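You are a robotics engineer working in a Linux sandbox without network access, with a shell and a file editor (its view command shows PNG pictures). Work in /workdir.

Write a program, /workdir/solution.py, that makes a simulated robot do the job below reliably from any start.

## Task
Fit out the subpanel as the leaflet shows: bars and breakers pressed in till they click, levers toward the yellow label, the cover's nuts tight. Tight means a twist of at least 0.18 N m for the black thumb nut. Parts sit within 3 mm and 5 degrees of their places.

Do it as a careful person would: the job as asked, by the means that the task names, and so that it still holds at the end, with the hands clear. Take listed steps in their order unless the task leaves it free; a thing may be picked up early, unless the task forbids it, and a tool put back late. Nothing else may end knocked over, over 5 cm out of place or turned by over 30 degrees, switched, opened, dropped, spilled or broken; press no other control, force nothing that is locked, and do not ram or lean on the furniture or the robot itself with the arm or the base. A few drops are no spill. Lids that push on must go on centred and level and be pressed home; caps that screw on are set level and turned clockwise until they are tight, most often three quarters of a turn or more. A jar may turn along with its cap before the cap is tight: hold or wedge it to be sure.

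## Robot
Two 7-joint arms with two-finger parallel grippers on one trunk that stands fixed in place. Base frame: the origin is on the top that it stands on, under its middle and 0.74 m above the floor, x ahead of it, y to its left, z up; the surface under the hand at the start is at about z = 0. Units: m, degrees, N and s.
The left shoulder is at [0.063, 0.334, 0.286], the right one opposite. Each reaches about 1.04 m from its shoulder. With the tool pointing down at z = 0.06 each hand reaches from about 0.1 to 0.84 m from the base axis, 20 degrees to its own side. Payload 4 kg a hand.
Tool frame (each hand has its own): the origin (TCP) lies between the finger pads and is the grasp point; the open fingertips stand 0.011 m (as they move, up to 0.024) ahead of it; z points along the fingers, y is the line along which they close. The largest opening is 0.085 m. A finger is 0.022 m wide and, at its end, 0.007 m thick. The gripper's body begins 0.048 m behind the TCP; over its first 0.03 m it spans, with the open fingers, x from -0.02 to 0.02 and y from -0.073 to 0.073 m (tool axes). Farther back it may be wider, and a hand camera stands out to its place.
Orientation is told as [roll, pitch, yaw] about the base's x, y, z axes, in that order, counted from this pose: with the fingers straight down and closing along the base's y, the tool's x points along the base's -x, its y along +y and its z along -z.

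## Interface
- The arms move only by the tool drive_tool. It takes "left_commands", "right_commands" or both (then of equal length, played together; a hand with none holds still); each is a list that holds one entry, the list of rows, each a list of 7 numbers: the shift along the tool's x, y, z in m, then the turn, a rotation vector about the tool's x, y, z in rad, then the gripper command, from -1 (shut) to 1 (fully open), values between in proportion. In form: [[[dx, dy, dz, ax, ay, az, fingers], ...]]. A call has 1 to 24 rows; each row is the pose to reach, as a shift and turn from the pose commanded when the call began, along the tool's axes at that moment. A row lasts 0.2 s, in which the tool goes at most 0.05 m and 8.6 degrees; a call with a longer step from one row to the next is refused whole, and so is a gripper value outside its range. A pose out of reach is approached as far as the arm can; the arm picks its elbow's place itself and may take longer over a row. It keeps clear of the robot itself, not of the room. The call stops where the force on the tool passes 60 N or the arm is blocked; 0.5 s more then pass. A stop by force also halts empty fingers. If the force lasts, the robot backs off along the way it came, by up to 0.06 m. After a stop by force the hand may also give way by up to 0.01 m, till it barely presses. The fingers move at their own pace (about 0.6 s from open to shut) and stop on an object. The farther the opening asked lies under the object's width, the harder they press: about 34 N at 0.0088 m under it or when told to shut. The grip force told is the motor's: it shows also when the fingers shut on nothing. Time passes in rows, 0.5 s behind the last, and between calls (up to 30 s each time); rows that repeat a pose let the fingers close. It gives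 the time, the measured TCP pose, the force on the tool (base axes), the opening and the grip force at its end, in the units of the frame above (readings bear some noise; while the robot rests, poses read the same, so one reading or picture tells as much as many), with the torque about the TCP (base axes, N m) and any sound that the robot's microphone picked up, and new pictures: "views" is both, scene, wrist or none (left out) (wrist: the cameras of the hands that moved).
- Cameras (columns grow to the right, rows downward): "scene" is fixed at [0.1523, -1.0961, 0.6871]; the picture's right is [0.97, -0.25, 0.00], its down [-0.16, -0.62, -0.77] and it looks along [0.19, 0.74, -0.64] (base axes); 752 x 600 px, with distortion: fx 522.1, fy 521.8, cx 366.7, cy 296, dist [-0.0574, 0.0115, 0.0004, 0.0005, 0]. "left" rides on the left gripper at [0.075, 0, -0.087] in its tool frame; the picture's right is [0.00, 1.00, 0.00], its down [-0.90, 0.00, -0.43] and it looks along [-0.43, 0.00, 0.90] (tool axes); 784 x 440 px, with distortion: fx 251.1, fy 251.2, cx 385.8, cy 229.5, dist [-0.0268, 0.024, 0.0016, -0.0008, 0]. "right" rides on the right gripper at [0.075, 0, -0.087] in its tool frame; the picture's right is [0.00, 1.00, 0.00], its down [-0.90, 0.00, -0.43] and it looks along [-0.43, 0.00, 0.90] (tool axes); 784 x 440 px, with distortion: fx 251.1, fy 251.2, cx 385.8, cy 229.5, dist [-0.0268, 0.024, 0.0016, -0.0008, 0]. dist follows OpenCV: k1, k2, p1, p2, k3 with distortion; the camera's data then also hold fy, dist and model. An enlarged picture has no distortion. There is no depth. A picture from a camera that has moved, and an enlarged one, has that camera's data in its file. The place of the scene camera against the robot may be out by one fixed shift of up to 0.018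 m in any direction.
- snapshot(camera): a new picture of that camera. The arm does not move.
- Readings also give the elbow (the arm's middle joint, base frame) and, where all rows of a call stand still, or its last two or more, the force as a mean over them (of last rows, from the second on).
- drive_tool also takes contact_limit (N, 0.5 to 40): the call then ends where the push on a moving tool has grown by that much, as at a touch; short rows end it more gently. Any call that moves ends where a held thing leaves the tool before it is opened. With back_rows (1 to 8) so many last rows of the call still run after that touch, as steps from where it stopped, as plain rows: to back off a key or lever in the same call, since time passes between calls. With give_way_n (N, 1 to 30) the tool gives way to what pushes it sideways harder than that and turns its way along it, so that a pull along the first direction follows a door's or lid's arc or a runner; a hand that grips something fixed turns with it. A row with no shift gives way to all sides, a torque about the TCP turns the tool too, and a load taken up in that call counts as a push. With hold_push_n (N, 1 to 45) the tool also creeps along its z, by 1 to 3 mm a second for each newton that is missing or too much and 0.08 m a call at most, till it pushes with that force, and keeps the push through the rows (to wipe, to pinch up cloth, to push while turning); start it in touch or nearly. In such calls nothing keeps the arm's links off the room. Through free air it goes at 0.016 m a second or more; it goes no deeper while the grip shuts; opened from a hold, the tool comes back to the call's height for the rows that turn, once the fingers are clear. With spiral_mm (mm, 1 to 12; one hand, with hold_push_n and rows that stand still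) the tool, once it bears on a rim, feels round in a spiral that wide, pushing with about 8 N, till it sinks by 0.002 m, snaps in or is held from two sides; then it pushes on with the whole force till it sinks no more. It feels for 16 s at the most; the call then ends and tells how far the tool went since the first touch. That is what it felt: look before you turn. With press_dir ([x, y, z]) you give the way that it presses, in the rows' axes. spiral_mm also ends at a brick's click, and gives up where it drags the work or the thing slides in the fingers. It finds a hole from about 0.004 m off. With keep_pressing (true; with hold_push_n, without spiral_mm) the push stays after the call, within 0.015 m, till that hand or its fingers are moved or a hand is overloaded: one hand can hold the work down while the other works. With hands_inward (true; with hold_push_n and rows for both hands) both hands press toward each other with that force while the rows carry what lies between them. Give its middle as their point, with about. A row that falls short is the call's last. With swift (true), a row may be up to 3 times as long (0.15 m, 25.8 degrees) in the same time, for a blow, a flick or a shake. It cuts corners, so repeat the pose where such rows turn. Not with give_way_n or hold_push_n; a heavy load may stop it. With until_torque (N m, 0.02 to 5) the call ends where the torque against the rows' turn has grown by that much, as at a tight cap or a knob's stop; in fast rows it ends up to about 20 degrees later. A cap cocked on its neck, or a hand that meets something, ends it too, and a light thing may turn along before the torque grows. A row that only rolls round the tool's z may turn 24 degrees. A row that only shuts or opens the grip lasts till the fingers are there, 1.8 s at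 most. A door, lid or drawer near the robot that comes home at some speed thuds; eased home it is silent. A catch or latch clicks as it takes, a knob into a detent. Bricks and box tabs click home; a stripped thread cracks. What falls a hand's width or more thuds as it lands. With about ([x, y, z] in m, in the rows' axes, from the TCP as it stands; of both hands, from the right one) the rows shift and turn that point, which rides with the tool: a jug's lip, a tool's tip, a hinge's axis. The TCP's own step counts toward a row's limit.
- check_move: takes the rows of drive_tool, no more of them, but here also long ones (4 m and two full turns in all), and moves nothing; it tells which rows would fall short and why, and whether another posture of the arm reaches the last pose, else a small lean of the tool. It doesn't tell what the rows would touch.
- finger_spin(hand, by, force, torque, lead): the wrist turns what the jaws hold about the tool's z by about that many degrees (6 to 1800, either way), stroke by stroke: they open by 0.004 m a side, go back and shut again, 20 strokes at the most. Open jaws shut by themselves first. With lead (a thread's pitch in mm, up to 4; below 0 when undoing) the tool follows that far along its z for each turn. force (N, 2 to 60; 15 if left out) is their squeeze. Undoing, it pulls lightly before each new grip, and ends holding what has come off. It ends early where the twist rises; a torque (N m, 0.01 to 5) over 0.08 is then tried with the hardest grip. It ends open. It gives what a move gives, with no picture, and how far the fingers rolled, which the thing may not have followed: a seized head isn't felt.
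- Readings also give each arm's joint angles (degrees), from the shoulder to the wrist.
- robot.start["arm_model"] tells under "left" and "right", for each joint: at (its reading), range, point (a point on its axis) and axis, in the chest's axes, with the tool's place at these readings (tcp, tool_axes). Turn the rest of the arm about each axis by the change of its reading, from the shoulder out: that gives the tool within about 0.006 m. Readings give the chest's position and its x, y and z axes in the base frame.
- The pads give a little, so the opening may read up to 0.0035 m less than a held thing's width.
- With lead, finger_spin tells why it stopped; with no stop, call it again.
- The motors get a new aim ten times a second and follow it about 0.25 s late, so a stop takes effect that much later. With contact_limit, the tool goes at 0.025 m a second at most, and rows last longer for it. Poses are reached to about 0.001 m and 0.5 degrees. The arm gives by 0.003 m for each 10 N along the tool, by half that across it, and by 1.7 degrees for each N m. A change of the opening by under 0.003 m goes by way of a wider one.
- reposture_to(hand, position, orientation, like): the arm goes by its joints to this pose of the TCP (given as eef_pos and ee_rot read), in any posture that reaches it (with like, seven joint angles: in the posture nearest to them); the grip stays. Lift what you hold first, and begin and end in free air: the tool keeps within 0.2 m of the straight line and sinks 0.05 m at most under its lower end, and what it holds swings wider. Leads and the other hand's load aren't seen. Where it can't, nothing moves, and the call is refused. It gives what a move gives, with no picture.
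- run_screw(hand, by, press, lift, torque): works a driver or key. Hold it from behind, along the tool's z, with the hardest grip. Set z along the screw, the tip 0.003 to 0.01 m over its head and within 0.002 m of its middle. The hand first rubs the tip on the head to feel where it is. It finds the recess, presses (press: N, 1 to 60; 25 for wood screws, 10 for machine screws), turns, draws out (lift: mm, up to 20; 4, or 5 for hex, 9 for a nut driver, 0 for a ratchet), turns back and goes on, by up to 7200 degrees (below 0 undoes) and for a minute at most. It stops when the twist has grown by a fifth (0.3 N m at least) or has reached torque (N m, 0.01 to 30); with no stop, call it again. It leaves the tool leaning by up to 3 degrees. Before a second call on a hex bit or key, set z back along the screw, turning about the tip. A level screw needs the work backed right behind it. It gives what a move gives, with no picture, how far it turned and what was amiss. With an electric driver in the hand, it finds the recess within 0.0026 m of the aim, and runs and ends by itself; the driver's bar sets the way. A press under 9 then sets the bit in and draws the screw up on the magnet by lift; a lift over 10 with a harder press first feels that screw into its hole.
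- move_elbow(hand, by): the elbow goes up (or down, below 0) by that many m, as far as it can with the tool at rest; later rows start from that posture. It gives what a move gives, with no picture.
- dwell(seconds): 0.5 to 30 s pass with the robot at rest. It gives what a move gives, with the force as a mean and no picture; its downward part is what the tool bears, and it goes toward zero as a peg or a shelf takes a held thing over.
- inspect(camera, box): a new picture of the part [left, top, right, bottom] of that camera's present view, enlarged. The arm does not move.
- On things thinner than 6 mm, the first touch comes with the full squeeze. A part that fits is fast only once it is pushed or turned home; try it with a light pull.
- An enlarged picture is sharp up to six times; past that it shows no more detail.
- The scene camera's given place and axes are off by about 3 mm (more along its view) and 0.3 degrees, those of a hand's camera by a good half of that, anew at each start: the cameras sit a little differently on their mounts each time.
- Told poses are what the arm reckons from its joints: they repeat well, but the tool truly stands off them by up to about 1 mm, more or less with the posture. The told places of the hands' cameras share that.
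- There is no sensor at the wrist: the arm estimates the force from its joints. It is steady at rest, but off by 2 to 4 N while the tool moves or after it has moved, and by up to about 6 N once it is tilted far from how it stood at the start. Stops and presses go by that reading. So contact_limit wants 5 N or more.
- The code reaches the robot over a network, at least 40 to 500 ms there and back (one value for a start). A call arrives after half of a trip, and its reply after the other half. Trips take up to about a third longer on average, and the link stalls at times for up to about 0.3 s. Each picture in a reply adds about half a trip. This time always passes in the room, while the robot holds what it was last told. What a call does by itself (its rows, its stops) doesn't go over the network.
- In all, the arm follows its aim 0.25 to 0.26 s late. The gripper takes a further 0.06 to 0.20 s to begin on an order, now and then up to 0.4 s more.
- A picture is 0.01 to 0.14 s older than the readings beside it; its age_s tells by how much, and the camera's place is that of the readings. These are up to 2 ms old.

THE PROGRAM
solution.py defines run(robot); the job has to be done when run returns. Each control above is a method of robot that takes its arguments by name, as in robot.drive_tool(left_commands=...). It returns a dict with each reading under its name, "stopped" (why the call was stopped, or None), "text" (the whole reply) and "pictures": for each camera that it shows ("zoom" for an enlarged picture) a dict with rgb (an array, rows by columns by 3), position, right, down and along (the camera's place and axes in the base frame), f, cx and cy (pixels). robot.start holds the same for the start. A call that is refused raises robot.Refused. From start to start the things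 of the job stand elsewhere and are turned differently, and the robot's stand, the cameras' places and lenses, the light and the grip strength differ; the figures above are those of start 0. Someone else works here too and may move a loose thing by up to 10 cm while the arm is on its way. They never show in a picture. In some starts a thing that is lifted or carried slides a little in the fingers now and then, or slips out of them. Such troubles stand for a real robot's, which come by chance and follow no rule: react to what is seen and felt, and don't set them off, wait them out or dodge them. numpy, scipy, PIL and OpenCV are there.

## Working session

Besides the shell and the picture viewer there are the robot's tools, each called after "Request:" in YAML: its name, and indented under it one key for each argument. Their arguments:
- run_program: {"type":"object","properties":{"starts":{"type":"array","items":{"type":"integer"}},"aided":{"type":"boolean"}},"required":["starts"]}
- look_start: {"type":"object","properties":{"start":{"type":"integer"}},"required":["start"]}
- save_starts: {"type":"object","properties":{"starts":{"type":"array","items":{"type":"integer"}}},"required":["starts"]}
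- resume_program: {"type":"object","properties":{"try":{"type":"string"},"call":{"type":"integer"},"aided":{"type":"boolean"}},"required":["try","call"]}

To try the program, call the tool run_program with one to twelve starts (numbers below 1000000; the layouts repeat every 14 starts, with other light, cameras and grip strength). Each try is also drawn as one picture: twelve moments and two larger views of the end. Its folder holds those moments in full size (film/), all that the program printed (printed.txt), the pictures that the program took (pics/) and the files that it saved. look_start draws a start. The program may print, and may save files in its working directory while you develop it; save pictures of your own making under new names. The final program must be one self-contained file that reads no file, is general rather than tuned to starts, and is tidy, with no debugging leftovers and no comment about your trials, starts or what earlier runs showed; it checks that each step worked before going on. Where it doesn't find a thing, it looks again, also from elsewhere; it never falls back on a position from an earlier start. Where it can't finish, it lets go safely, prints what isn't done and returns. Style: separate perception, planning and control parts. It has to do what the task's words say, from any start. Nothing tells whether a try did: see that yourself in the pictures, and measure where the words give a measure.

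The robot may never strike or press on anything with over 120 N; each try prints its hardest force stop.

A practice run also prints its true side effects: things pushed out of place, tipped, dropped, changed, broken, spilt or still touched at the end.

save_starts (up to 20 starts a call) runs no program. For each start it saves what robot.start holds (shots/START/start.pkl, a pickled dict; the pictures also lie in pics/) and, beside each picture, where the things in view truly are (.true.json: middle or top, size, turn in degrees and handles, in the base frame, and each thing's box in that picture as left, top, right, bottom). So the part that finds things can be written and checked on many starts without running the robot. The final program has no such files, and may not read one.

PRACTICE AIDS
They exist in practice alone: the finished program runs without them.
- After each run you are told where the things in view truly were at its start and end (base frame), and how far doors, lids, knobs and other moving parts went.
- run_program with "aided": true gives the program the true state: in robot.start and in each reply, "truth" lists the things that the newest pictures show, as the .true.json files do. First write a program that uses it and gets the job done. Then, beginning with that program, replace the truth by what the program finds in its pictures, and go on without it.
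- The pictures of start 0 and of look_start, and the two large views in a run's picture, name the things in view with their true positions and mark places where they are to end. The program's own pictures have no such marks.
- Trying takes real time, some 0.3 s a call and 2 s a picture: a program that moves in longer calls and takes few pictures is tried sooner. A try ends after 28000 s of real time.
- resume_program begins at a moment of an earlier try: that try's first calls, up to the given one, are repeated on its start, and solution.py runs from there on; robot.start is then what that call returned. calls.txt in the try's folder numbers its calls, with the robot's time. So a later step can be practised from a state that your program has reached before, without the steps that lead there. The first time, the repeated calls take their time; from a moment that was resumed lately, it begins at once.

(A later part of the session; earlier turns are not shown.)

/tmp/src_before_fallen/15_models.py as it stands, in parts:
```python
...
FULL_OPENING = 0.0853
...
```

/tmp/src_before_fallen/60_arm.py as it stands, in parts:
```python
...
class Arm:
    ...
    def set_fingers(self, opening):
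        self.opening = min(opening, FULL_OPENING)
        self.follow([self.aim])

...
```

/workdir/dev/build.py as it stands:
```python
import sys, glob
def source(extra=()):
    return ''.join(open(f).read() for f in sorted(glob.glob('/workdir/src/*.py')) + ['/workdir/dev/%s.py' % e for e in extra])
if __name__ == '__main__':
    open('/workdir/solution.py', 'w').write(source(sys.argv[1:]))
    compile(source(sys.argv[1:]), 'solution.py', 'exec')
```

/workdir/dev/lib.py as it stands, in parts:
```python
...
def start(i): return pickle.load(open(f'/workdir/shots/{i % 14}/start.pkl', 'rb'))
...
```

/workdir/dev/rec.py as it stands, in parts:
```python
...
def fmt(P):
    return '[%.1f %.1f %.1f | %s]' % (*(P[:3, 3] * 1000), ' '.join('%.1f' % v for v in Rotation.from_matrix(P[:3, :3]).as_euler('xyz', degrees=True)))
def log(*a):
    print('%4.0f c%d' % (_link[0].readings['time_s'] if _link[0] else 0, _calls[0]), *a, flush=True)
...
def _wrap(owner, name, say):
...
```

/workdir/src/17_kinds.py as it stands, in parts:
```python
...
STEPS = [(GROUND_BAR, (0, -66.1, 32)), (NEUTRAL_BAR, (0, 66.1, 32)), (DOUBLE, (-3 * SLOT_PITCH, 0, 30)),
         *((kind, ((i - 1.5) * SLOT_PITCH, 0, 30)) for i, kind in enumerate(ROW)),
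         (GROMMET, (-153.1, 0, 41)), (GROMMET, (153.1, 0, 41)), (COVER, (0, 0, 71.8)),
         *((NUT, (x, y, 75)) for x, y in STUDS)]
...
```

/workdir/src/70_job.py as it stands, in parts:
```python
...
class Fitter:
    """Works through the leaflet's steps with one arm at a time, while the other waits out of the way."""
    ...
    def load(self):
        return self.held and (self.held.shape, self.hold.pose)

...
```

```bash
cd /workdir; cat src/45_plan.py
```

```text
# ======================================================================================================================
# Planning: room, routes and grips
# ======================================================================================================================

TRAVEL_HEIGHT = 0.13
# How much wider than a part the fingers open to take it (the first that there is room for), and to let it go.
SLACKS, RELEASE = (12 * MM, 8 * MM, 5 * MM), 8 * MM
LEEWAY = 6 * MM
# How far a loose part may stand from where it was seen in the survey.
LOOSE_DOUBT = 3 * MM
FITTING_LEANS = (0, 7.5, 15, 22.5)
# The mast's pole between the arms, as balls.
POLE = (np.linspace((0, 0, 0.1), (-0.12, 0, 0.8), 30), np.full(30, 0.024))

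# A part's pose in the tool's frame, its width between the pads, the tool's lean, and whether the hold serves for fitting.
Hold = collections.namedtuple('Hold', 'pose width cost lean fits')
# The posture from which a hand can come straight down to a pose with its fingers so far open, and a cost for tightness.
Access = collections.namedtuple('Access', 'joints opening cost')
# One trip of a part: to a `seat` in the housing's frame, or else to a `place` on the table.
Transfer = collections.namedtuple('Transfer', 'cost arm part hold seat place')
Pick = collections.namedtuple('Pick', 'cost arm hold joints')
WayIn = collections.namedtuple('WayIn', 'arm hold seat access')
# Strokes that turn a nut clockwise by `arc` degrees from the yaw `first` in its seat; `joints` is the posture above that.
Strokes = collections.namedtuple('Strokes', 'cost arm hold first arc joints')
View = collections.namedtuple('View', 'arm joints yaw offset')


def cheapest(options):
    return min(options, key=lambda option: option.cost, default=None)


def travel(postures):
    """About how many seconds the arm needs to pass through the postures."""
    return sum(0.8 + math.degrees(np.abs(b - a).max()) / 20 for a, b in itertools.pairwise(postures))


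def yaw_gap(a, b):
    return abs((a - b + 180) % 360 - 180)


def hold_for(grip, lean, less=0.0):
    """The hold with the tool leaning about the line along which the fingers close, and drawn back by `less`."""
    tool = frame(grip.centre) @ grip.facing @ turn('y', lean) @ frame(axes=TOOL_DOWN)
    return Hold(inverse(tool @ shift(z=grip.bite - less - fingertip(grip.width))), grip.width, abs(lean) / 5 + less / MM, abs(lean), False)


@functools.cache
def holds_of(kind):
    """All the ways to hold a part, the plainest first."""
    holds = []
    for (number, grip), lean in itertools.product(enumerate(kind.grips + kind.spare_grips), np.arange(-135, 136, 7.5)):
        spare, corner = number >= len(kind.grips), 9 * MM * np.abs([math.sin(math.radians(lean)), math.cos(math.radians(lean))]).min()
        fits = not spare and abs(lean) in FITTING_LEANS
        for less in np.arange(0, min(grip.bite + corner, 10 * MM) + 0.01 * MM, 2.5 * MM):
            hold = hold_for(grip, lean, less)
            points = hand_points(inverse(hold.pose), grip.width + 4 * MM)
            if kind.shape.gap(points[np.linalg.norm(points - kind.shape.middle, axis=1) < kind.shape.radius + 0.02]).min() > 0.9 * MM:
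                holds += [hold._replace(pose=turn('z', flip) @ hold.pose, cost=hold.cost + spare, fits=fits) for flip in (0, 180)]
                fits = False
    return sorted(holds, key=lambda hold: hold.cost)


def from_above(pose, hold, askew=False):
    """Whether the hand comes from above, with its fingers about side by side, to hold a part that is so posed."""
    up = hold.pose[:3, :3] @ pose[2, :3]
    return up[2] < -0.56 and abs(up[1]) < (0.72 if askew else 0.2)


def short_of(grasp):
    """The pose from which the hand comes down to a grasp, without a sideways move between the fingers."""
    return shift(*0.03 * unit(UP - grasp[2, 1] * grasp[:3, 1])) @ grasp


def ball_gap(points, centres, radii):
    """Each point's distance from the nearest ball."""
    return (cdist(points, centres) - radii).min(1)


@functools.cache
def gripper_points(opening_mm):
    """Points along the gripper's edges, and the corners of its fingertips."""
    sides = [side * (opening_mm / 2 + thickness) * MM for side in (-1, 1) for thickness in (0, 7)]
    return np.vstack([gripper_shape(opening_mm).points, *itertools.product((-11 * MM, 11 * MM), sides, [fingertip(opening_mm * MM)])])


def hand_points(tool, opening, load=None):
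    """Points on the gripper, and on the load (a shape and its pose in the tool's frame)."""
    points = gripper_points(round(opening / MM))
    return carry(tool, points if load is None else np.vstack([points, carry(load[1], load[0].points)]))


def raised(tool, opening, load=None):
    """The pose straight above at which the hand and its load pass over everything."""
    return shift(z=max(0.0, TRAVEL_HEIGHT - hand_points(tool, opening, load)[:, 2].min())) @ tool


class Planner:
    """Finds postures, routes and grips that keep clear of the things and of the robot itself.

    A margin is the room that is left beyond what is wanted; it is below zero where things come too close.
    """

    def __init__(self, table, arms):
        self.table, self.arms, self.failed_grasps = table, arms, []
        self.parking = {arm: arm.chain.solve(pointing_down(0.17, arm.outward * 0.67, 0.30, -60 * arm.outward)) for arm in arms}

    def other(self, arm):
        return self.arms[1 - self.arms.index(arm)]

    def gaps(self, points, without=(), floor=0.0):
        """Each point's distance from the floor's level and the things, as far as it is under 6 cm."""
        gaps = np.minimum(points[:, 2] - floor, 0.06)
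        for thing in self.table.things(without):
            local = carry(inverse(thing.pose), points)
            near = (np.abs(local - thing.shape.middle) < thing.shape.size / 2 + 0.06).all(1)
            if near.any():
                gaps[near] = np.minimum(gaps[near], thing.shape.gap(local[near]) - (LOOSE_DOUBT if thing.kind else 0))
        return gaps

    def arm_margin(self, arm, joints, points, other_joints, without=()):
        """The margin of the links and the given points of the hand to the robot, and of the links to the things."""
        centres, radii, link = arm.chain.links(joints)
        other = self.other(arm).chain
        hand = carry(other.forward(other_joints)[0], [(0, 0, -0.02), (0, 0, -0.09), (0.06, 0, -0.12)])
        balls = [np.concatenate(v) for v in zip(other.links(other_joints), (hand, np.full(3, 0.075)), POLE)]
        moving = link > 0
        return min(ball_gap(points[::3], *balls).min() - 0.015,
                   ball_gap(points[::3], centres[link < 2], radii[link < 2]).min() - 0.012,
                   (ball_gap(centres[moving], *balls) - radii[moving]).min() - 0.015,
                   (self.gaps(centres[moving], without) - radii[moving]).min() + 0.01)

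    def travel_margin(self, arm, joints, opening, load=None, other_joints=None):
        """The margin of a posture that the arm passes through on its travels."""
        points = hand_points(arm.chain.forward(joints)[0], opening, load)
        return min(points[:, 2].min() - (TRAVEL_HEIGHT - 0.015), self.gaps(points[::3]).min() - 0.015,
                   self.arm_margin(arm, joints, points, self.other(arm).joints if other_joints is None else other_joints))

    def route(self, arm, goal, load=None):
        """Postures that lead from the present one to the goal, each within a short swing of the one before."""
        def drawn_in(swing, roll, height):
            joints = arm.chain.solve(pointing_down(*arm.chain.foot + (0.33, 0), height, 0) @ turn('z', 180))
            return np.r_[arm.chain.swing(swing), joints[1:6], roll[6]]

        def margin(joints):
            return self.travel_margin(arm, joints, arm.width, load)

        def keeps(postures, least):
            return all(margin(a + share * (b - a)) > least for a, b in itertools.pairwise(postures)
                       for share in np.linspace(0, 1, 2 + int(np.abs(b - a).max() / 0.08))[1:])

        start, ways = arm.joints, [[]]
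        for height in (0.25, 0.36):
            first, last = drawn_in(start, start, height), drawn_in(goal, goal, height)
            ways += [[(first + last) / 2], [first], [last], [first, last],
                     [first, drawn_in(start, goal, height), last], [first, drawn_in(goal, start, height), last]]
        backed = [self.backed_off(arm, joints) for joints in (start, goal)]
        ways += [[*before, *way, *after] for way in ways for before, after in (([backed[0]], []), ([], [backed[1]]), ([backed[0]], [backed[1]]))]
        ways.sort(key=lambda way: travel([start, *way, goal]))
        at_ends = min(0, margin(start), margin(goal))
        for least, way in itertools.product((at_ends - 2 * MM, at_ends - 8 * MM), ways):
            if keeps([start, *way, goal], least):
                return [p for a, b in itertools.pairwise([start, *way, goal])
                        for p in np.linspace(a, b, 2 + int(abs(arm.chain.swing(b) - arm.chain.swing(a)) / 1.2))[1:]]
        raise Trouble(f'the {arm.side} arm has no free way')

    @staticmethod
    def backed_off(arm, joints):
        """A posture near this one with the hand higher and farther from the robot."""
        tool = arm.chain.forward(joints)[0]
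        inward = unit(np.r_[arm.chain.foot - tool[:2, 3], 0]) * (np.linalg.norm(arm.chain.foot - tool[:2, 3]) > 0.5)
        posture = arm.chain.solve(frame((0.08, 0, 0.04) + 0.08 * inward) @ tool, joints)
        return joints if posture is None else posture

    def start_cost(self, arm, joints):
        """About how long it takes to clear the other arm away, calibrate this one and bring it into a posture."""
        other = self.other(arm)
        clearing = 0 if self.is_parked(other) else travel([other.joints, self.parking[other]]) + 5
        return clearing + 15 * (not arm.calibrated) + travel([arm.joints, joints])

    def is_parked(self, arm):
        return distance(arm.pose, arm.chain.forward(self.parking[arm])[0]) < 0.02

    def views(self, arms, point, offsets, height):
        """Postures from which a hand's camera looks down on a point that lies one of the offsets ahead of it."""
        for arm, yaw, offset in itertools.product(arms, range(0, 360, 15), offsets):
            tool = standing(*point[:2], height, yaw) @ pointing_down(CAMERA_ON_TOOL[0, 3] - offset, 0, 0, 0)
            joints = arm.chain.solve(tool)
            if joints is not None and self.travel_margin(arm, joints, FULL_OPENING, None, self.parking[self.other(arm)]) > 0.01:
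                yield View(arm, joints, yaw, offset)

    def search_view(self, point, earlier):
        """A view of the point, from another side than the earlier ones."""
        def cost(view):
            novelty = min([90, *(yaw_gap(view.yaw, v.yaw) for v in earlier)])
            return self.start_cost(view.arm, view.joints) + 100 * view.offset - novelty / 3
        return min(self.views(self.arms, point, (0.07, 0.17), 0.26), key=cost, default=None)

    def second_view(self, arm, point):
        """A view of the point with this hand, from another side than its present one."""
        yaw = yaw_of(arm.pose @ frame(axes=TOOL_DOWN))
        views = (view for view in self.views([arm], point, (0.07,), 0.2) if yaw_gap(view.yaw, yaw) > 50)
        return min(views, key=lambda view: travel([arm.joints, view.joints]), default=None)

    def housing_views(self, arm):
        """Three views of the housing from far apart, if possible facing its long walls."""
        housing = self.table.housing.pose

        def merit(views):
            apart = min(yaw_gap(a.yaw, b.yaw) for a, b in itertools.combinations(views, 2))
            walls = sum(any(v.offset > 0.15 and yaw_gap(v.yaw, yaw_of(housing) + side) < 25 for v in views) for side in (90, -90))
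            return min(apart, 80) + 40 * walls - travel([arm.joints, *(v.joints for v in views)])

        views = sorted(self.views([arm], housing[:3, 3], (0.1, 0.2), 0.24), key=lambda v: v.joints[6])
        triples = [*itertools.combinations(views, 3), *itertools.combinations(views[::-1], 3)]
        if not triples:
            raise Trouble(f'the {arm.side} hand cannot look at the housing')
        return max(triples, key=merit)

    def access(self, arm, pose, hold, part, slacks=(RELEASE,), leeway=0.0):
        """How the arm gets down to the part in this hold, were the part at this pose; None if it cannot.

        With a leeway, a plan that was made before is kept although the margins have shrunk a little.
        """
        tool, load, without = pose @ inverse(hold.pose), (part.shape, hold.pose), [part]
        if (joints := arm.chain.solve(tool, leeway=leeway)) is None:
            return None
        floor = min(carry(pose, part.shape.points)[:, 2].min(), 4 * MM)

        def clearance(slack):
            points = hand_points(tool, min(hold.width + slack, FULL_OPENING))
            return min(self.gaps(points, without, floor).min(), slack / 2)

        slack = max(slacks, key=clearance)
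        opening, gap = min(hold.width + slack, FULL_OPENING), clearance(slack)
        if gap < 1.2 * MM - leeway / 8:
            return None
        top, margin, at_limit, wrist_bend = raised(tool, opening, load), np.inf, np.inf, np.inf
        for share in (0, 0.5, 1):
            tool_there = blend(tool, top, share)
            if (joints := arm.chain.solve(tool_there, joints, leeway)) is None:
                return None
            points = hand_points(tool_there, opening, load)
            margin = min(margin, self.arm_margin(arm, joints, points, self.parking[self.other(arm)], without))
            at_limit = min(at_limit, np.degrees(np.minimum(joints - arm.chain.low, arm.chain.high - joints)).min())
            wrist_bend = min(wrist_bend, abs(math.degrees(joints[5])))
            if margin < -leeway:
                return None
        cost = 2 * max(0, slacks[0] / 2 - gap) / MM + 0.5 * max(0, 14 - hand_points(tool, opening)[:, 2].min() / MM)
        cost += 0.5 * max(0, 10 - at_limit) + 0.6 * max(0, 35 - wrist_bend) + max(0, 12 - margin / MM)
        cost += 25 * sum(distance(tool, t) < 0.006 and angle_between(tool, t) < 20 for t in self.failed_grasps)
        return Access(joints, opening, cost)

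    def ways_in(self, part, seat):
        """The ways to bring a part into the seat. The tool leans only as far as it must to have room."""
        ways, known = [], {}
        for lean in FITTING_LEANS:
            holds = [hold for hold in holds_of(part.kind) if hold.fits and hold.lean == lean]
            for arm, hold, degrees in itertools.product(self.arms, holds, part.kind.turns):
                turned = seat @ turn('z', degrees)
                key = arm, (np.round(turned @ inverse(hold.pose), 3) + 0.0).tobytes()
                if key not in known:
                    known[key] = self.access(arm, self.table.housing.pose @ turned, hold, part)
                if known[key]:
                    ways.append(WayIn(arm, hold, turned, known[key]))
            if any(way.access.cost < 7 for way in ways):
                break
        return ways

    def fitting(self, part, pose, ways):
        """The best trip straight into the seat by one of these ways, for a part at this pose; or None."""
        transfers = []
        for _, group in itertools.groupby(ways if tilt_of(pose) < 15 else (), lambda way: (way.arm, id(way.hold))):
            group = list(group)
            if pick := self.access(group[0].arm, pose, group[0].hold, part, SLACKS):
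                for arm, hold, seat, put in group:
                    cost = self.start_cost(arm, pick.joints) + travel([pick.joints, put.joints]) + pick.cost + 2 * put.cost
                    transfers.append(Transfer(cost + hold.cost, arm, part, hold, seat, None))
        return cheapest(transfers)

    def strokes(self, seat):
        """The best strokes for running a nut down at this seat, or None. The tool leans only where it has no room to roll."""
        nut, options = Thing(NUT.shape, self.table.housing.pose @ seat, NUT), []
        for size in FITTING_LEANS:
            for arm, lean in itertools.product(self.arms, {size, -size}):
                hold = hold_for(NUT.grips[0], lean)
                free = [self.access(arm, nut.pose @ turn('z', -15 * i), hold, nut, SLACKS[:1]) for i in range(24)] * 2
                for first, count in itertools.product(range(24), range(4, 14)):
                    arc = free[first:first + count]
                    if all(arc) and np.abs(np.diff([access.joints for access in arc], axis=0)).max() < 1:
                        cost = self.start_cost(arm, arc[0].joints) + 4 * max(access.cost for access in arc) + 600 / (count - 1) + 5 * size
                        options.append(Strokes(cost, arm, hold, -15 * first, 15 * (count - 1), arc[0].joints))
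            if options and cheapest(options).cost < 100:
                break
        return cheapest(options)

    def free_spots(self, part, seat):
        """Spots on the bare table, the handiest for this part and its seat first."""
        room = self.table.room[self.table.room[:, 2] > part.shape.size[:2].min() / 2 + 0.02]
        room = room[self.gaps(np.c_[room[:, :2], np.full(len(room), 0.07)], [part]) > 0.035]
        from_feet = cdist(room[:, :2], [arm.chain.foot for arm in self.arms]).min(1)
        goal = carry(self.table.housing.pose, seat[:3, 3])
        cost = np.linalg.norm(room[:, :2] - goal[:2], axis=1) + 0.5 * np.linalg.norm(room[:, :2] - part.middle[:2], axis=1)
        cost += 5 * np.maximum(0, 0.25 - from_feet) - 4 * np.minimum(room[:, 2], 0.07)
        spots = []
        for spot in room[np.argsort(cost), :2]:
            if all(np.linalg.norm(spot - other) > 0.05 for other in spots):
                spots.append(spot)
        return spots[:25]

    def fits_on_table(self, part, pose):
        points = carry(pose, part.shape.points[::5])
        room = self.table.room[cdist(points[:, :2], self.table.room[:, :2]).argmin(1), 2]
        gaps = [shape.gap(carry(inverse(at), points)).min() for shape, at in self.table.bodies([part])]
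        return room.min() > 0.014 and min(gaps) > 0.025

    def places(self, part, seat, rest):
        """Poses on the table in which the part can be laid, a list for each spot."""
        for spot in self.free_spots(part, seat):
            poses = [standing(*spot, 0, yaw) @ rest for yaw in range(0, 360, 30)]
            yield [pose for pose in poses if self.fits_on_table(part, pose)]

    def setting_down(self, part, picks, places, onward):
        """The best trip with one of the picks to one of the places. `onward` tells the cost of going on from a place."""
        transfers = []
        for poses in places:
            puts = [Transfer(pick.cost + travel([pick.joints, put.joints]) + put.cost, pick.arm, part, pick.hold, None, pose)
                    for pose, pick in itertools.product(poses, picks)
                    if (put := self.access(pick.arm, pose, pick.hold, part))]
            options = {id(put.place): put for put in sorted(puts, key=lambda put: -put.cost)}
            for put in sorted(options.values(), key=lambda put: put.cost)[:6]:
                if following := onward(put.place):
                    transfers.append(put._replace(cost=put.cost + following.cost))
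            if len(transfers) > 5:
                break
        return cheapest(transfers)

    def picks(self, part, pose, rest, count):
        """The best few ways to take up a part at this pose so that it can be laid down in the given rest."""
        picks = []
        for hold in holds_of(part.kind):
            if len(picks) >= count and 2 * hold.cost > sorted(pick.cost for pick in picks)[count - 1]:
                break
            serves = from_above(pose, hold, part.askew) and from_above(rest, hold)
            for arm in self.arms if serves and hand_points(rest @ inverse(hold.pose), hold.width + RELEASE)[:, 2].min() > 1.5 * MM else ():
                if access := self.access(arm, pose, hold, part, SLACKS):
                    cost = 2 * hold.cost + access.cost + 0.5 * self.start_cost(arm, access.joints)
                    picks.append(Pick(cost, arm, hold, access.joints))
        picks.sort(key=lambda pick: pick.cost)
        return picks[:count] + [pick for pick in picks[count:] if pick.arm is not picks[0].arm][:1]

    def relay(self, part, seat, ways):
        """A trip to a better place on the table, for a part that lies too near an arm's foot, too far off or tumbled."""
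        def onward(rest, place):
            if tilt_of(rest) == 0:
                return self.fitting(part, place, ways)
            return cheapest(pick for better in part.kind.better_rests(rest) for pick in self.picks(part, place, better, 1))

        lying = part.kind.rest_of(part.pose)
        for rest in [*part.kind.better_rests(lying), lying]:
            picks = self.picks(part, part.pose, rest, 3)
            if picks and (transfer := self.setting_down(part, picks, self.places(part, seat, rest), functools.partial(onward, rest))):
                return transfer
        return None

    def transfer(self, kind, seat):
        """The next trip that brings a part of this kind to the seat, or nearer to it. One that lies askew may be in the way and goes first."""
        parts = sorted((part for part in self.table.parts if part.kind is kind), key=lambda part: tilt_of(part.pose))
        parts = [part for part in parts if part.askew] or parts
        ways = self.ways_in(parts[0], seat) if parts else []
        direct = cheapest(filter(None, (self.fitting(part, part.pose, ways) for part in parts)))
        return direct or next(filter(None, (self.relay(part, seat, ways) for part in parts if ways)), None)

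    def laying_aside(self, arm, part, hold, seat):
        """Where an arm can lay down the part that it holds, or None."""
        pick = Pick(0, arm, hold, arm.joints)
        for rest in part.kind.rests:
            if from_above(rest, hold) and (transfer := self.setting_down(part, [pick], self.places(part, seat, rest), lambda _: pick)):
                return transfer.place
        return None
```

```bash
cd /workdir; cat > dev/x16.py <<'E'

_DROPS = [(0, 3, 9, 12), (1, 4, 10, 13), (2, 6, 11), (5, 8, 12)]
_dropped = set()
_sight0 = Fitter.sight
def _sight(self, seat):
    n = len(STEPS) - len(self.steps)
    which = int(abs(self.link.robot.start['left_eef_pos'][0]) * 1e4) % 4
    if n in _DROPS[which] and n not in _dropped:
        _dropped.add(n)
        log('DROPPING step', n)
        self.arm.set_fingers(min(self.hold.width + 0.012, FULL_OPENING)); self.arm.set_fingers(0)
    _sight0(self, seat)
Fitter.sight = _sight
_wrap(None, 'find_fallen', lambda r, pics, *a: 'fallen p%d %s' % (pics[-1].number, r and '%s %.2f' % (fmt(r.pose), r.score)))
E
python3 - <<'E'
import pickle,glob
for s in range(14):
    d=pickle.load(open(f'/workdir/shots/{s}/start.pkl','rb'))
    print(s,d['left_eef_pos'],int(abs(d['left_eef_pos'][0])*1e4)%4)
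E
cat src/60_arm.py; sleep 200; cat /tmp/f1.txt /tmp/f2.txt
```

```text
0 [0.4594, 0.0101, 0.3604] 2
1 [0.3922, 0.4892, 0.355] 2
2 [0.2088, 0.7815, 0.2935] 0
3 [0.0647, 0.8013, 0.2894] 2
4 [0.4582, -0.0366, 0.3604] 2
5 [0.4557, 0.5533, 0.2559] 1
6 [0.5086, 0.5303, 0.2824] 2
7 [0.2101, 0.7814, 0.2898] 1
8 [0.3654, 0.5095, 0.3551] 2
9 [0.4066, 0.5051, 0.328] 2
10 [0.3754, 0.0264, 0.2804] 2
11 [0.207, 0.7814, 0.2808] 2
12 [0.422, 0.6227, 0.3387] 0
13 [0.3533, 0.5179, 0.3433] 1

# ======================================================================================================================
# Control: one arm
# ======================================================================================================================

class Link:
    """The line to the robot. It keeps the last readings, and whether the last sound was that of a catch taking."""

    def __init__(self, robot):
        self.robot, self.readings, self.clicked = robot, dict(robot.start), False

    def call(self, control, **arguments):
        try:
            reply = getattr(self.robot, control)(**arguments)
        except self.robot.Refused as refusal:
            raise Trouble(f'{control} was refused: {refusal}') from None
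        for sound in re.findall('snap|click|pop', str(reply.get('heard'))):
            self.clicked = sound != 'pop'
        self.readings.update(reply)
        return reply


class Arm:
    """Moves one hand by poses in the base frame and takes its camera's pictures."""

    def __init__(self, link, side):
        self.link, self.side, self.outward = link, side, 1 if side == 'left' else -1
        self.chain = Chain(link.readings, side)
        self.aim, self.opening, self.stopped = self.pose, FULL_OPENING, None
        self.camera_fix, self.calibrated = np.zeros(6), False
        lens = link.readings['pictures'][side]
        self.focal, self.centre = lens['f'], np.array([lens['cx'], lens['cy']])
        self.picture_size = np.array(lens['rgb'].shape[1::-1])

    def reading(self, name):
        return np.array(self.link.readings[f'{self.side}_{name}'], float)

    @property
    def pose(self):
        return frame(self.reading('eef_pos'), Rotation.from_euler('xyz', self.reading('ee_rot'), degrees=True).as_matrix() @ TOOL_DOWN)

    @property
    def joints(self):
        return np.radians(self.reading('joint angles'))

    @property
    def width(self):
        return float(self.reading('gripper_width'))

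    def command(self, control, goal, **arguments):
        """Make a call that should end at the goal. Returns whether it got there without a stop."""
        self.stopped = self.link.call(control, **arguments)['stopped']
        self.aim = self.pose if self.stopped or goal is None else goal
        return not self.stopped

    def rows(self, poses, openings):
        rows = []
        for pose, opening in zip(poses, openings):
            step, fingers = inverse(self.aim) @ pose, float(np.clip(2 * opening / FULL_OPENING - 1, -1, 1))
            rows.append([*step[:3, 3].tolist(), *rotation_vector(step[:3, :3]).tolist(), fingers])
        return {f'{self.side}_commands': [rows]}

    def follow(self, poses, **options):
        """Drive through the poses, one to a row. Returns whether the last one was commanded without a stop."""
        parts = (poses[first:first + 24] for first in range(0, len(poses), 24))
        return all(self.command('drive_tool', part[-1], views='none', **self.rows(part, [self.opening] * 24), **options) for part in parts)

    def steps(self, waypoints, step, rest=0):
        """Rows along the waypoints, none longer than `step` or 7.5 degrees, easing in and out."""
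        poses = [self.aim, *waypoints]
        lengths = [max(distance(a, b) / step, angle_between(a, b) / 7.5, 1e-6) for a, b in itertools.pairwise(poses)]
        marks = np.r_[0, np.cumsum(lengths)]
        sizes = np.ones(math.ceil(marks[-1] - 1e-3) or 1)
        if len(sizes) > 2:
            sizes = np.r_[0.35, 0.7, sizes[2:], 0.65, 0.3]
        rows = []
        for mark in np.cumsum(sizes) / sizes.sum() * marks[-1]:
            i = min(np.searchsorted(marks, mark, 'right') - 1, len(lengths) - 1)
            rows.append(blend(poses[i], poses[i + 1], min(1.0, (mark - marks[i]) / lengths[i])))
        return rows + rows[-1:] * rest

    def move(self, *waypoints, step=0.044, rest=0, **options):
        return self.follow(self.steps(waypoints, step, rest), **options)

    def settle(self, target):
        """Go to a pose nearby in free air and take out what error remains."""
        self.move(target, step=0.02, rest=1)
        for _ in range(2):
            if distance(self.pose, target) < 0.3 * MM and angle_between(self.pose, target) < 0.25:
                break
            self.aim = self.pose
            self.follow([target] * 2)

    def lower(self, depth, force):
        """Go straight down slowly until the push has grown by the force. Returns whether it did."""
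        return not self.move(shift(z=-depth) @ self.aim, step=1.8 * MM, contact_limit=force)

    def reposture(self, joints, halvings=4):
        """Go by the joints to a posture, in shorter stretches if the way is refused as a whole."""
        pose = self.chain.forward(joints)[0]
        angles = Rotation.from_matrix(pose[:3, :3] @ TOOL_DOWN).as_euler('xyz', degrees=True)
        try:
            return self.command('reposture_to', pose, hand=self.side, position=pose[:3, 3].tolist(), orientation=angles.tolist(),
                                like=np.degrees(joints).tolist())
        except Trouble:
            if not halvings:
                raise
        return all(self.reposture(goal, halvings - 1) for goal in ((self.joints + joints) / 2, joints))

    def set_fingers(self, opening):
        self.opening = min(opening, FULL_OPENING)
        self.follow([self.aim])

    def stroke(self, poses, squeeze, stages):
        """Shut the fingers to `squeeze` and turn through the poses, in so many stages.

        Returns whether the opening changed from stage to stage: the pads then slide over the ridges of what they hold.
        """
        self.set_fingers(squeeze)
        widths = [self.width]
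        for stage in np.array_split(poses, stages):
            if not self.follow(list(stage)):
                raise Trouble(f'the {self.side} hand was stopped: {self.stopped}')
            widths.append(self.width)
        return np.ptp(widths) > 0.5 * MM

    def meets_torque(self, torque, degrees):
        """Turn what is between the fingers clockwise, by so many degrees at most. Returns whether it resists with the torque."""
        self.command('finger_spin', None, hand=self.side, by=degrees, force=30, torque=torque, lead=THREAD_PITCH / MM)
        self.opening = self.width
        return 'torque' in str(self.stopped)

    def look(self, points, margin=0.0):
        """An enlarged picture that holds these points and a margin around them."""
        local = carry(inverse(self.pose @ CAMERA_ON_TOOL), np.atleast_2d(points))
        depth = np.maximum(local[:, 2:], 0.02)
        pixels, border = self.centre + self.focal * local[:, :2] / depth, self.focal * margin / depth + 4
        low, high = (np.clip(v, 0, self.picture_size) for v in ((pixels - border).min(0), (pixels + border).max(0)))
        size = self.picture_size * max(((high - low) / self.picture_size).max(), 1 / 6)
        corner = np.clip((low + high - size) / 2, 0, self.picture_size - size)
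        return self.picture(corner, size)

    def look_around(self, share):
        """A picture of a share of the camera's view, on the side away from the fingers."""
        return self.picture(np.array([self.picture_size[0] * (1 - share) / 2, 0]), self.picture_size * share)

    def picture(self, corner, size):
        reply = self.link.call('inspect', camera=self.side, box=[int(round(v)) for v in (*corner, *(corner + size))])
        return Picture(reply['pictures']['zoom'], self.camera_fix, self.pose, self.width)
```

```bash
cd /workdir; python3 dev/build.py rec x16
```

```text
(no output)
```

Request:
run_program:
  starts: [16,41,3]

```text
start 16: the program ran to its end; ended at 1445 s after 579 calls; force stops 0; side effects: none; picture: runs/032_start16/film.png
truly, at the start (base frame, m): subpanel housing middle [0.347, 0.179, 0.044], turned -170.0 degrees; cable grommet middle [0.16, 0.658, 0.015], turned -124.0 degrees; cable grommet middle [0.341, 0.514, 0.019], turned 43.0 degrees; subpanel cover middle [0.387, -0.262, 0.015], turned 6.0 degrees; green double breaker middle [0.152, 0.417, 0.033], turned 169.0 degrees; red breaker middle [0.342, 0.424, 0.037], turned -177.0 degrees; yellow breaker middle [0.475, 0.464, 0.037], turned -90.0 degrees; blue breaker middle [0.176, 0.541, 0.033], turned 47.0 degrees; red breaker middle [0.246, 0.683, 0.033], turned -5.0 degrees; blue breaker middle [0.475, 0.412, 0.037], turned -90.0 degrees; yellow breaker middle [0.456, 0.56, 0.037], turned -121.0 degrees; white neutral bar middle [0.443, -0.014, 0.012], turned 159.0 degrees; green ground bar middle [0.297, 0.49, 0.016], turned -90.0 degrees; black thumb nut middle [0.39, 0.413, 0.015], turned 160.0 degrees; black thumb nut middle [0.395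, 0.334, 0.013], turned -16.0 degrees; cream breaker tray middle [0.376, 0.49, 0.007], turned -90.0 degrees
truly, at the end (base frame, m): subpanel housing middle [0.347, 0.179, 0.044], turned -170.0 degrees; cable grommet middle [0.16, 0.658, 0.015], turned -124.0 degrees; cable grommet middle [0.341, 0.514, 0.019], turned 43.0 degrees; subpanel cover middle [0.387, -0.262, 0.015], turned 6.0 degrees; green double breaker middle [0.422, 0.193, 0.063], turned -170.0 degrees; red breaker middle [0.31, 0.172, 0.063], turned -170.0 degrees; yellow breaker middle [0.36, 0.181, 0.063], turned -170.0 degrees; blue breaker middle [0.285, 0.168, 0.063], turned -170.0 degrees; red breaker middle [0.385, 0.186, 0.063], turned -169.0 degrees; blue breaker middle [0.335, 0.177, 0.063], turned -170.0 degrees; yellow breaker middle [0.26, 0.163, 0.064], turned -170.0 degrees; white neutral bar middle [0.359, 0.114, 0.044], turned -170.0 degrees; green ground bar middle [0.335, 0.244, 0.044], turned -170.0 degrees; black thumb nut middle [0.39, 0.413, 0.015], turned 160.0 degrees; black thumb nut middle [0.395, 0.334, 0.013], turned -16.0 degrees; cream breaker tray middle [0.376, 0.49, 0.007], turned -90.0 degrees
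75 find p105  
1097 c478 find p106  
1107 c483 find p107  
1114 c486 find p108  
1114 c486 == yellow breaker None 
yellow breaker: none is in sight and within reach
1119 c489 find p109  
1126 c492 find p110  
1132 c495 find p111  
1132 c495 fallen p111 [193.6 203.2 56.7 | -166.6 -29.0 -169.9] 0.52 (24.5s)
1132 c495 == yellow breaker None (2.3s)
yellow breaker: none is in sight and within reach
1162 c498 find p112  
1169 c501 find p113  
1175 c504 find p114  
1175 c504 fallen p114 [339.6 240.3 34.3 | -163.7 -74.9 -96.8] 0.67 (19.4s)
1175 c504 == yellow breaker None (8.4s)
yellow breaker: none is in sight and within reach
1206 c507 find p115  
1213 c510 find p116  (1.1s)
1220 c513 find p117  
1220 c513 fallen p117 [284.6 92.8 103.9 | -171.7 -51.4 92.0] 0.46 (21.5s)
1220 c513 == yellow breaker ('right', '[284.6 92.8 103.9 | -171.7 -51.4 92.0]', 'relay [334.5 -13.5 12.2 | 0.0 -90.0 0.0]', 'hold 20 cost 95') (15.0s)
1258 c516    resting p118 [222.5 154.1 111.6 | 128.1 -34.4 77.5] d [45.7 -52.8 53.0 | -72.0 -13.8 14.5] 0.33 (2.8s)
1262 c518 find p119  
yellow breaker: it is not where it was
1266 c521 find p120  
1273 c524 find p121  
1279 c527 find p122  
1279 c527 fallen p122 [323.2 126.0 25.6 | 58.0 -59.0 -138.5] 0.58 (13.4s)
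1279 c527 == yellow breaker None (7.8s)
yellow breaker: none is in sight and within reach
1303 c530 find p123  (1.4s)
1311 c533 find p124  
1318 c536 find p125  
1318 c536 fallen p125 None (13.1s)
1334 c539 find p126  
1340 c542 find p127  
1351 c545 find p128  
1357 c548 find p129  
1366 c551 find p130  
1371 c554 find p131  
1384 c559 find p132  
1389 c562 find p133  
1401 c567 find p134  
1409 c570 find p135  
1427 c575 find p136  
1439 c578 find p137  
1439 c578 == yellow breaker None 
yellow breaker: none is in sight and within reach
1439 c578 == yellow breaker None 
yellow breaker: none is in sight and within reach
1439 c578 == yellow breaker None 
yellow breaker: none is in sight and within reach
1439 c578 == yellow breaker None 
yellow breaker: none is in sight and within reach
1439 c578 == yellow breaker None 
yellow breaker: none is in sight and within reach
1439 c578 == yellow breaker None 
yellow breaker: none is in sight and within reach
1439 c578 == yellow breaker None 
yellow breaker: none is in sight and within reach
1439 c578 == yellow breaker None 
yellow breaker: none is in sight and within reach
Stopped, as the yellow breaker could not be fitted. Not done: yellow breaker, grommet, grommet, cover, thumb nut, thumb nut.

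start 41: the program ran to its end; ended at 733 s after 283 calls; force stops 0; side effects: none; picture: runs/032_start41/film.png
truly, at the start (base frame, m): subpanel housing middle [0.241, -0.029, 0.044], turned -87.0 degrees; cable grommet middle [0.438, 0.293, 0.019], turned -56.0 degrees; cable grommet middle [0.332, 0.451, 0.019], turned 174.0 degrees; subpanel cover middle [0.338, -0.374, 0.015], turned 6.0 degrees; green double breaker middle [0.488, 0.088, 0.033], turned -5.0 degrees; red breaker middle [0.459, 0.473, 0.037], turned -111.0 degrees; yellow breaker middle [0.412, 0.556, 0.033], turned -158.0 degrees; blue breaker middle [0.139, 0.254, 0.033], turned 8.0 degrees; red breaker middle [0.27, 0.575, 0.033], turned -86.0 degrees; blue breaker middle [0.527, 0.551, 0.033], turned -44.0 degrees; yellow breaker middle [0.44, 0.181, 0.033], turned 148.0 degrees; white neutral bar middle [0.338, -0.374, 0.016], turned 6.0 degrees; green ground bar middle [0.157, 0.425, 0.012], turned -8.0 degrees; black thumb nut middle [0.341, 0.352, 0.015], turned -55.0 degrees; black thumb nut middle [0.501, 0.172, 0.011], turned 88.0 degrees; subpanel leaflet middle [0.649, 0.04, 0.133], turned -88.0 degrees
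truly, at the end (base frame, m): subpanel housing middle [0.241, -0.029, 0.044], turned -87.0 degrees; cable grommet middle [0.438, 0.293, 0.019], turned -56.0 degrees; cable grommet middle [0.332, 0.451, 0.019], turned 174.0 degrees; subpanel cover middle [0.338, -0.374, 0.015], turned 6.0 degrees; green double breaker middle [0.488, 0.088, 0.032], turned -5.0 degrees; red breaker middle [0.459, 0.473, 0.037], turned -111.0 degrees; yellow breaker middle [0.412, 0.556, 0.033], turned -158.0 degrees; blue breaker middle [0.139, 0.254, 0.033], turned 8.0 degrees; red breaker middle [0.27, 0.575, 0.033], turned -86.0 degrees; blue breaker middle [0.527, 0.551, 0.033], turned -44.0 degrees; yellow breaker middle [0.44, 0.181, 0.033], turned 148.0 degrees; white neutral bar middle [0.338, -0.374, 0.016], turned 6.0 degrees; green ground bar middle [0.175, -0.032, 0.045], turned 93.0 degrees; black thumb nut middle [0.341, 0.352, 0.015], turned -55.0 degrees; black thumb nut middle [0.501, 0.172, 0.011], turned 88.0 degrees
p 0
 328 c126      drive_tool  stopped: None | heard: thud | F [-1.2, 0.1, 0.2] z 172.1 w 20.0 
green bar: it slipped out of the fingers
 333 c130 find p26  
 340 c133 find p27  
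 346 c136 find p28  
 346 c136 fallen p28 None 
 350 c139 find p29  
 358 c142 find p30  
 364 c145 find p31  
 372 c148 find p32  
 383 c151 find p33  
 392 c154 find p34  
 408 c157 find p35  
 423 c161 find p36  
 433 c166 find p37  
 444 c171 find p38  
 452 c175 find p39  
 458 c178 find p40  
 458 c178 == green bar None 
green bar: none is in sight and within reach
 466 c182 find p41  
 473 c185 find p42  
 485 c188 find p43  
 485 c188 fallen p43 None 
 489 c191 find p44  
 495 c194 find p45  
 508 c197 find p46  
 513 c200 find p47  
 519 c203 find p48  
 528 c206 find p49  
 544 c209 find p50  
 559 c213 find p51  
 569 c218 find p52  
 580 c223 find p53  
 588 c227 find p54  
 594 c230 find p55  
 594 c230 == green bar None 
green bar: none is in sight and within reach
 602 c234 find p56  
 610 c237 find p57  
 621 c240 find p58  
 621 c240 fallen p58 None 
 624 c243 find p59  
 631 c246 find p60  
 644 c249 find p61  
 649 c252 find p62  
 655 c255 find p63  
 664 c258 find p64  
 680 c261 find p65  
 695 c265 find p66  
 705 c270 find p67  
 716 c275 find p68  
 724 c279 find p69  
 730 c282 find p70  
 730 c282 == green bar None 
green bar: none is in sight and within reach
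 730 c282 == green bar None 
green bar: none is in sight and within reach
 730 c282 == green bar None 
green bar: none is in sight and within reach
 730 c282 == green bar None 
green bar: none is in sight and within reach
 730 c282 == green bar None 
green bar: none is in sight and within reach
 730 c282 == green bar None 
green bar: none is in sight and within reach
 730 c282 == green bar None 
green bar: none is in sight and within reach
 730 c282 == green bar None 
green bar: none is in sight and within reach
 730 c282 == green bar None 
green bar: none is in sight and within reach
 730 c282 == green bar None 
green bar: none is in sight and within reach
 730 c282 == green bar None 
green bar: none is in sight and within reach
 730 c282 == green bar None 
green bar: none is in sight and within reach
 730 c282 == green bar None 
green bar: none is in sight and within reach
Stopped, as the green bar could not be fitted. Not done: green bar, white bar, green breaker, red breaker, yellow breaker, blue breaker, red breaker, blue breaker, yellow breaker, grommet, grommet, cover, thumb nut, thumb nut.

start 3: the program ran to its end; ended at 1528 s after 735 calls; force stops 0; side effects: none; picture: runs/032_start3/film.png
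truly, at the start (base frame, m): subpanel housing middle [0.346, 0.22, 0.044], turned -91.0 degrees; cable grommet middle [0.043, 0.603, 0.015], turned -112.0 degrees; cable grommet middle [0.126, 0.213, 0.015], turned 173.0 degrees; subpanel cover middle [0.287, -0.211, 0.015], turned 2.0 degrees; green double breaker middle [0.33, 0.478, 0.037], turned -90.0 degrees; red breaker middle [0.239, 0.47, 0.037], turned 37.0 degrees; yellow breaker middle [0.425, 0.514, 0.037], turned -90.0 degrees; blue breaker middle [0.096, 0.521, 0.033], turned 68.0 degrees; red breaker middle [0.4, 0.749, 0.033], turned 8.0 degrees; blue breaker middle [0.333, 0.555, 0.037], turned 176.0 degrees; yellow breaker middle [0.328, 0.735, 0.033], turned 75.0 degrees; white neutral bar middle [0.189, -0.015, 0.012], turned 160.0 degrees; green ground bar middle [0.206, 0.703, 0.012], turned 143.0 degrees; black thumb nut middle [0.189, 0.609, 0.015], turned 88.0 degrees; black thumb nut middle [0.153, 0.413, 0.011], turned 159.0 degrees; subpanel leaflet middle [0.59, 0.168, 0.133], turned -89.0 degrees
truly, at the end (base frame, m): subpanel housing middle [0.346, 0.221, 0.044], turned -90.0 degrees; cable grommet middle [0.347, 0.374, 0.056], turned 90.0 degrees; cable grommet middle [0.345, 0.068, 0.056], turned 89.0 degrees; subpanel cover middle [0.346, 0.221, 0.083], turned 89.0 degrees; green double breaker middle [0.346, 0.297, 0.063], turned -91.0 degrees; red breaker middle [0.345, 0.182, 0.063], turned -90.0 degrees; yellow breaker middle [0.346, 0.233, 0.063], turned -90.0 degrees; blue breaker middle [0.345, 0.157, 0.063], turned -91.0 degrees; red breaker middle [0.346, 0.259, 0.063], turned -91.0 degrees; blue breaker middle [0.346, 0.208, 0.063], turned -90.0 degrees; yellow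 breaker middle [0.345, 0.132, 0.063], turned -91.0 degrees; green ground bar middle [0.28, 0.221, 0.044], turned 89.0 degrees; black thumb nut middle [0.273, 0.355, 0.085], turned -85.0 degrees; black thumb nut middle [0.419, 0.086, 0.085], turned 137.0 degrees; cream breaker tray middle [0.329, 0.538, 0.007], turned -90.0 degrees
      drive_tool 8 stopped: stopped in row 11 (left hand): the force on the tool changed by as muc | heard: None | F [-0.2, -1.2, 0.8] z 113.5 w 25.9 
1368 c662      drive_tool 16 stopped: stopped in row 7 (left hand): the force on the tool changed by as much | heard: None | F [0.2, -1.7, 2.0] z 113.5 w 25.9 
1368 c662    press True at [-0.7 0.2 3.0 | -0.3 -0.0 0.3] 
1372 c664 strokes ('left', 0, -90, 180, 51) 
1373 c666    housing p112 [-0.7 -0.4 -0.6 | 0.0 -0.0 -0.4] 0.91 
1373 c666    seat look p112 0.93 
1373 c666    in seat p112 [-0.0 1.3 5.1 | -0.0 -0.0 0.0] 
1384 c672    stroke False 1 [417.6 86.1 115.0 | 180.0 0.0 178.8] F[-6.7 -1.8  0.9] T[ 0.22 -0.32  0.13] w25.7 g22 
1392 c675    stroke False 1 [418.8 86.5 114.4 | 180.0 0.0 178.9] F[-2.9 -1.2  1.9] T[-0.1  -0.18 -0.15] w25.7 g22 
1399 c678    stroke False 1 [418.5 86.4 113.6 | 180.0 0.3 179.0] F[-1.4 -4.2  0.1] T[ 0.39 -0.05  0.  ] w25.7 g22 
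1406 c681    stroke False 1 [418.7 86.5 113.4 | 179.9 0.1 178.8] F[-1.9 -2.9  1.6] T[ 0.28 -0.19  0.09] w25.7 g22 
1414 c684    stroke False 1 [418.7 86.8 112.6 | -179.9 0.2 179.0] F[ 0.2 -3.9 -1. ] T[0.12 0.06 0.15] w25.7 g22 
1421 c687    stroke False 1 [419.2 86.4 112.3 | 180.0 0.4 179.0] F[ 0.4 -2.2  0.6] T[ 0.   -0.11  0.13] w25.7 g28 
1430 c690    stroke False 1 [419.1 86.7 111.9 | 180.0 0.1 178.9] F[ 0.3 -0.1  0.8] T[ 0.17 -0.19  0.05] w25.7 g22 
1438 c693    stroke False 1 [419.3 86.5 111.6 | 179.9 0.3 179.3] F[ 4.1 -0.9  0.5] T[ 0.38  0.05 -0.02] w25.7 g23 
1448 c699    stroke False 4 [418.9 86.4 110.8 | 179.9 0.2 179.4] F[ 1.5 -2.  -2. ] T[ 0.48 -0.25  0.09] w25.7 g22 
1460 c705    stroke False 4 [418.4 86.1 110.3 | 179.9 0.0 179.0] F[-1.7  0.5 -4.1] T[ 0.15 -0.03 -0.09] w25.7 g22 
1470 c711    stroke False 4 [418.2 86.6 110.0 | 180.0 0.1 179.2] F[-0.3 -1.8 -0.5] T[ 0.28 -0.08 -0.09] w25.7 g22 
1480 c717    stroke False 4 [419.2 86.5 110.1 | 179.9 0.1 179.2] F[3.3 0.3 0.4] T[0.19 0.09 0.18] w25.7 g21 
1490 c723    stroke True 4 [417.5 86.3 111.6 | 179.6 -0.2 179.1] F[-1.3  3.6  2.6] T[-0.05  0.2   0.05] w25.9 g22 
1502 c729    stroke True 4 [417.8 86.5 111.6 | 179.9 -0.1 179.1] F[-2.2  1.5  3.8] T[ 0.18 -0.14 -0.1 ] w26.5 g27 
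1518 c731      finger_spin  stopped: the twist at the wrist rose to the torque asked for | heard: None | F [-1.7, -0.6, 1.9] z 110.6 w 40.0 2.0
1519 c733    housing p113 [0.1 1.0 0.4 | 0.1 0.0 0.2] 0.89 
1519 c733    seat look p113 0.91 
1519 c733    in seat p113 [-0.1 1.0 -1.6 | -0.0 -0.0 -0.0] 
The subpanel is fitted out.
```

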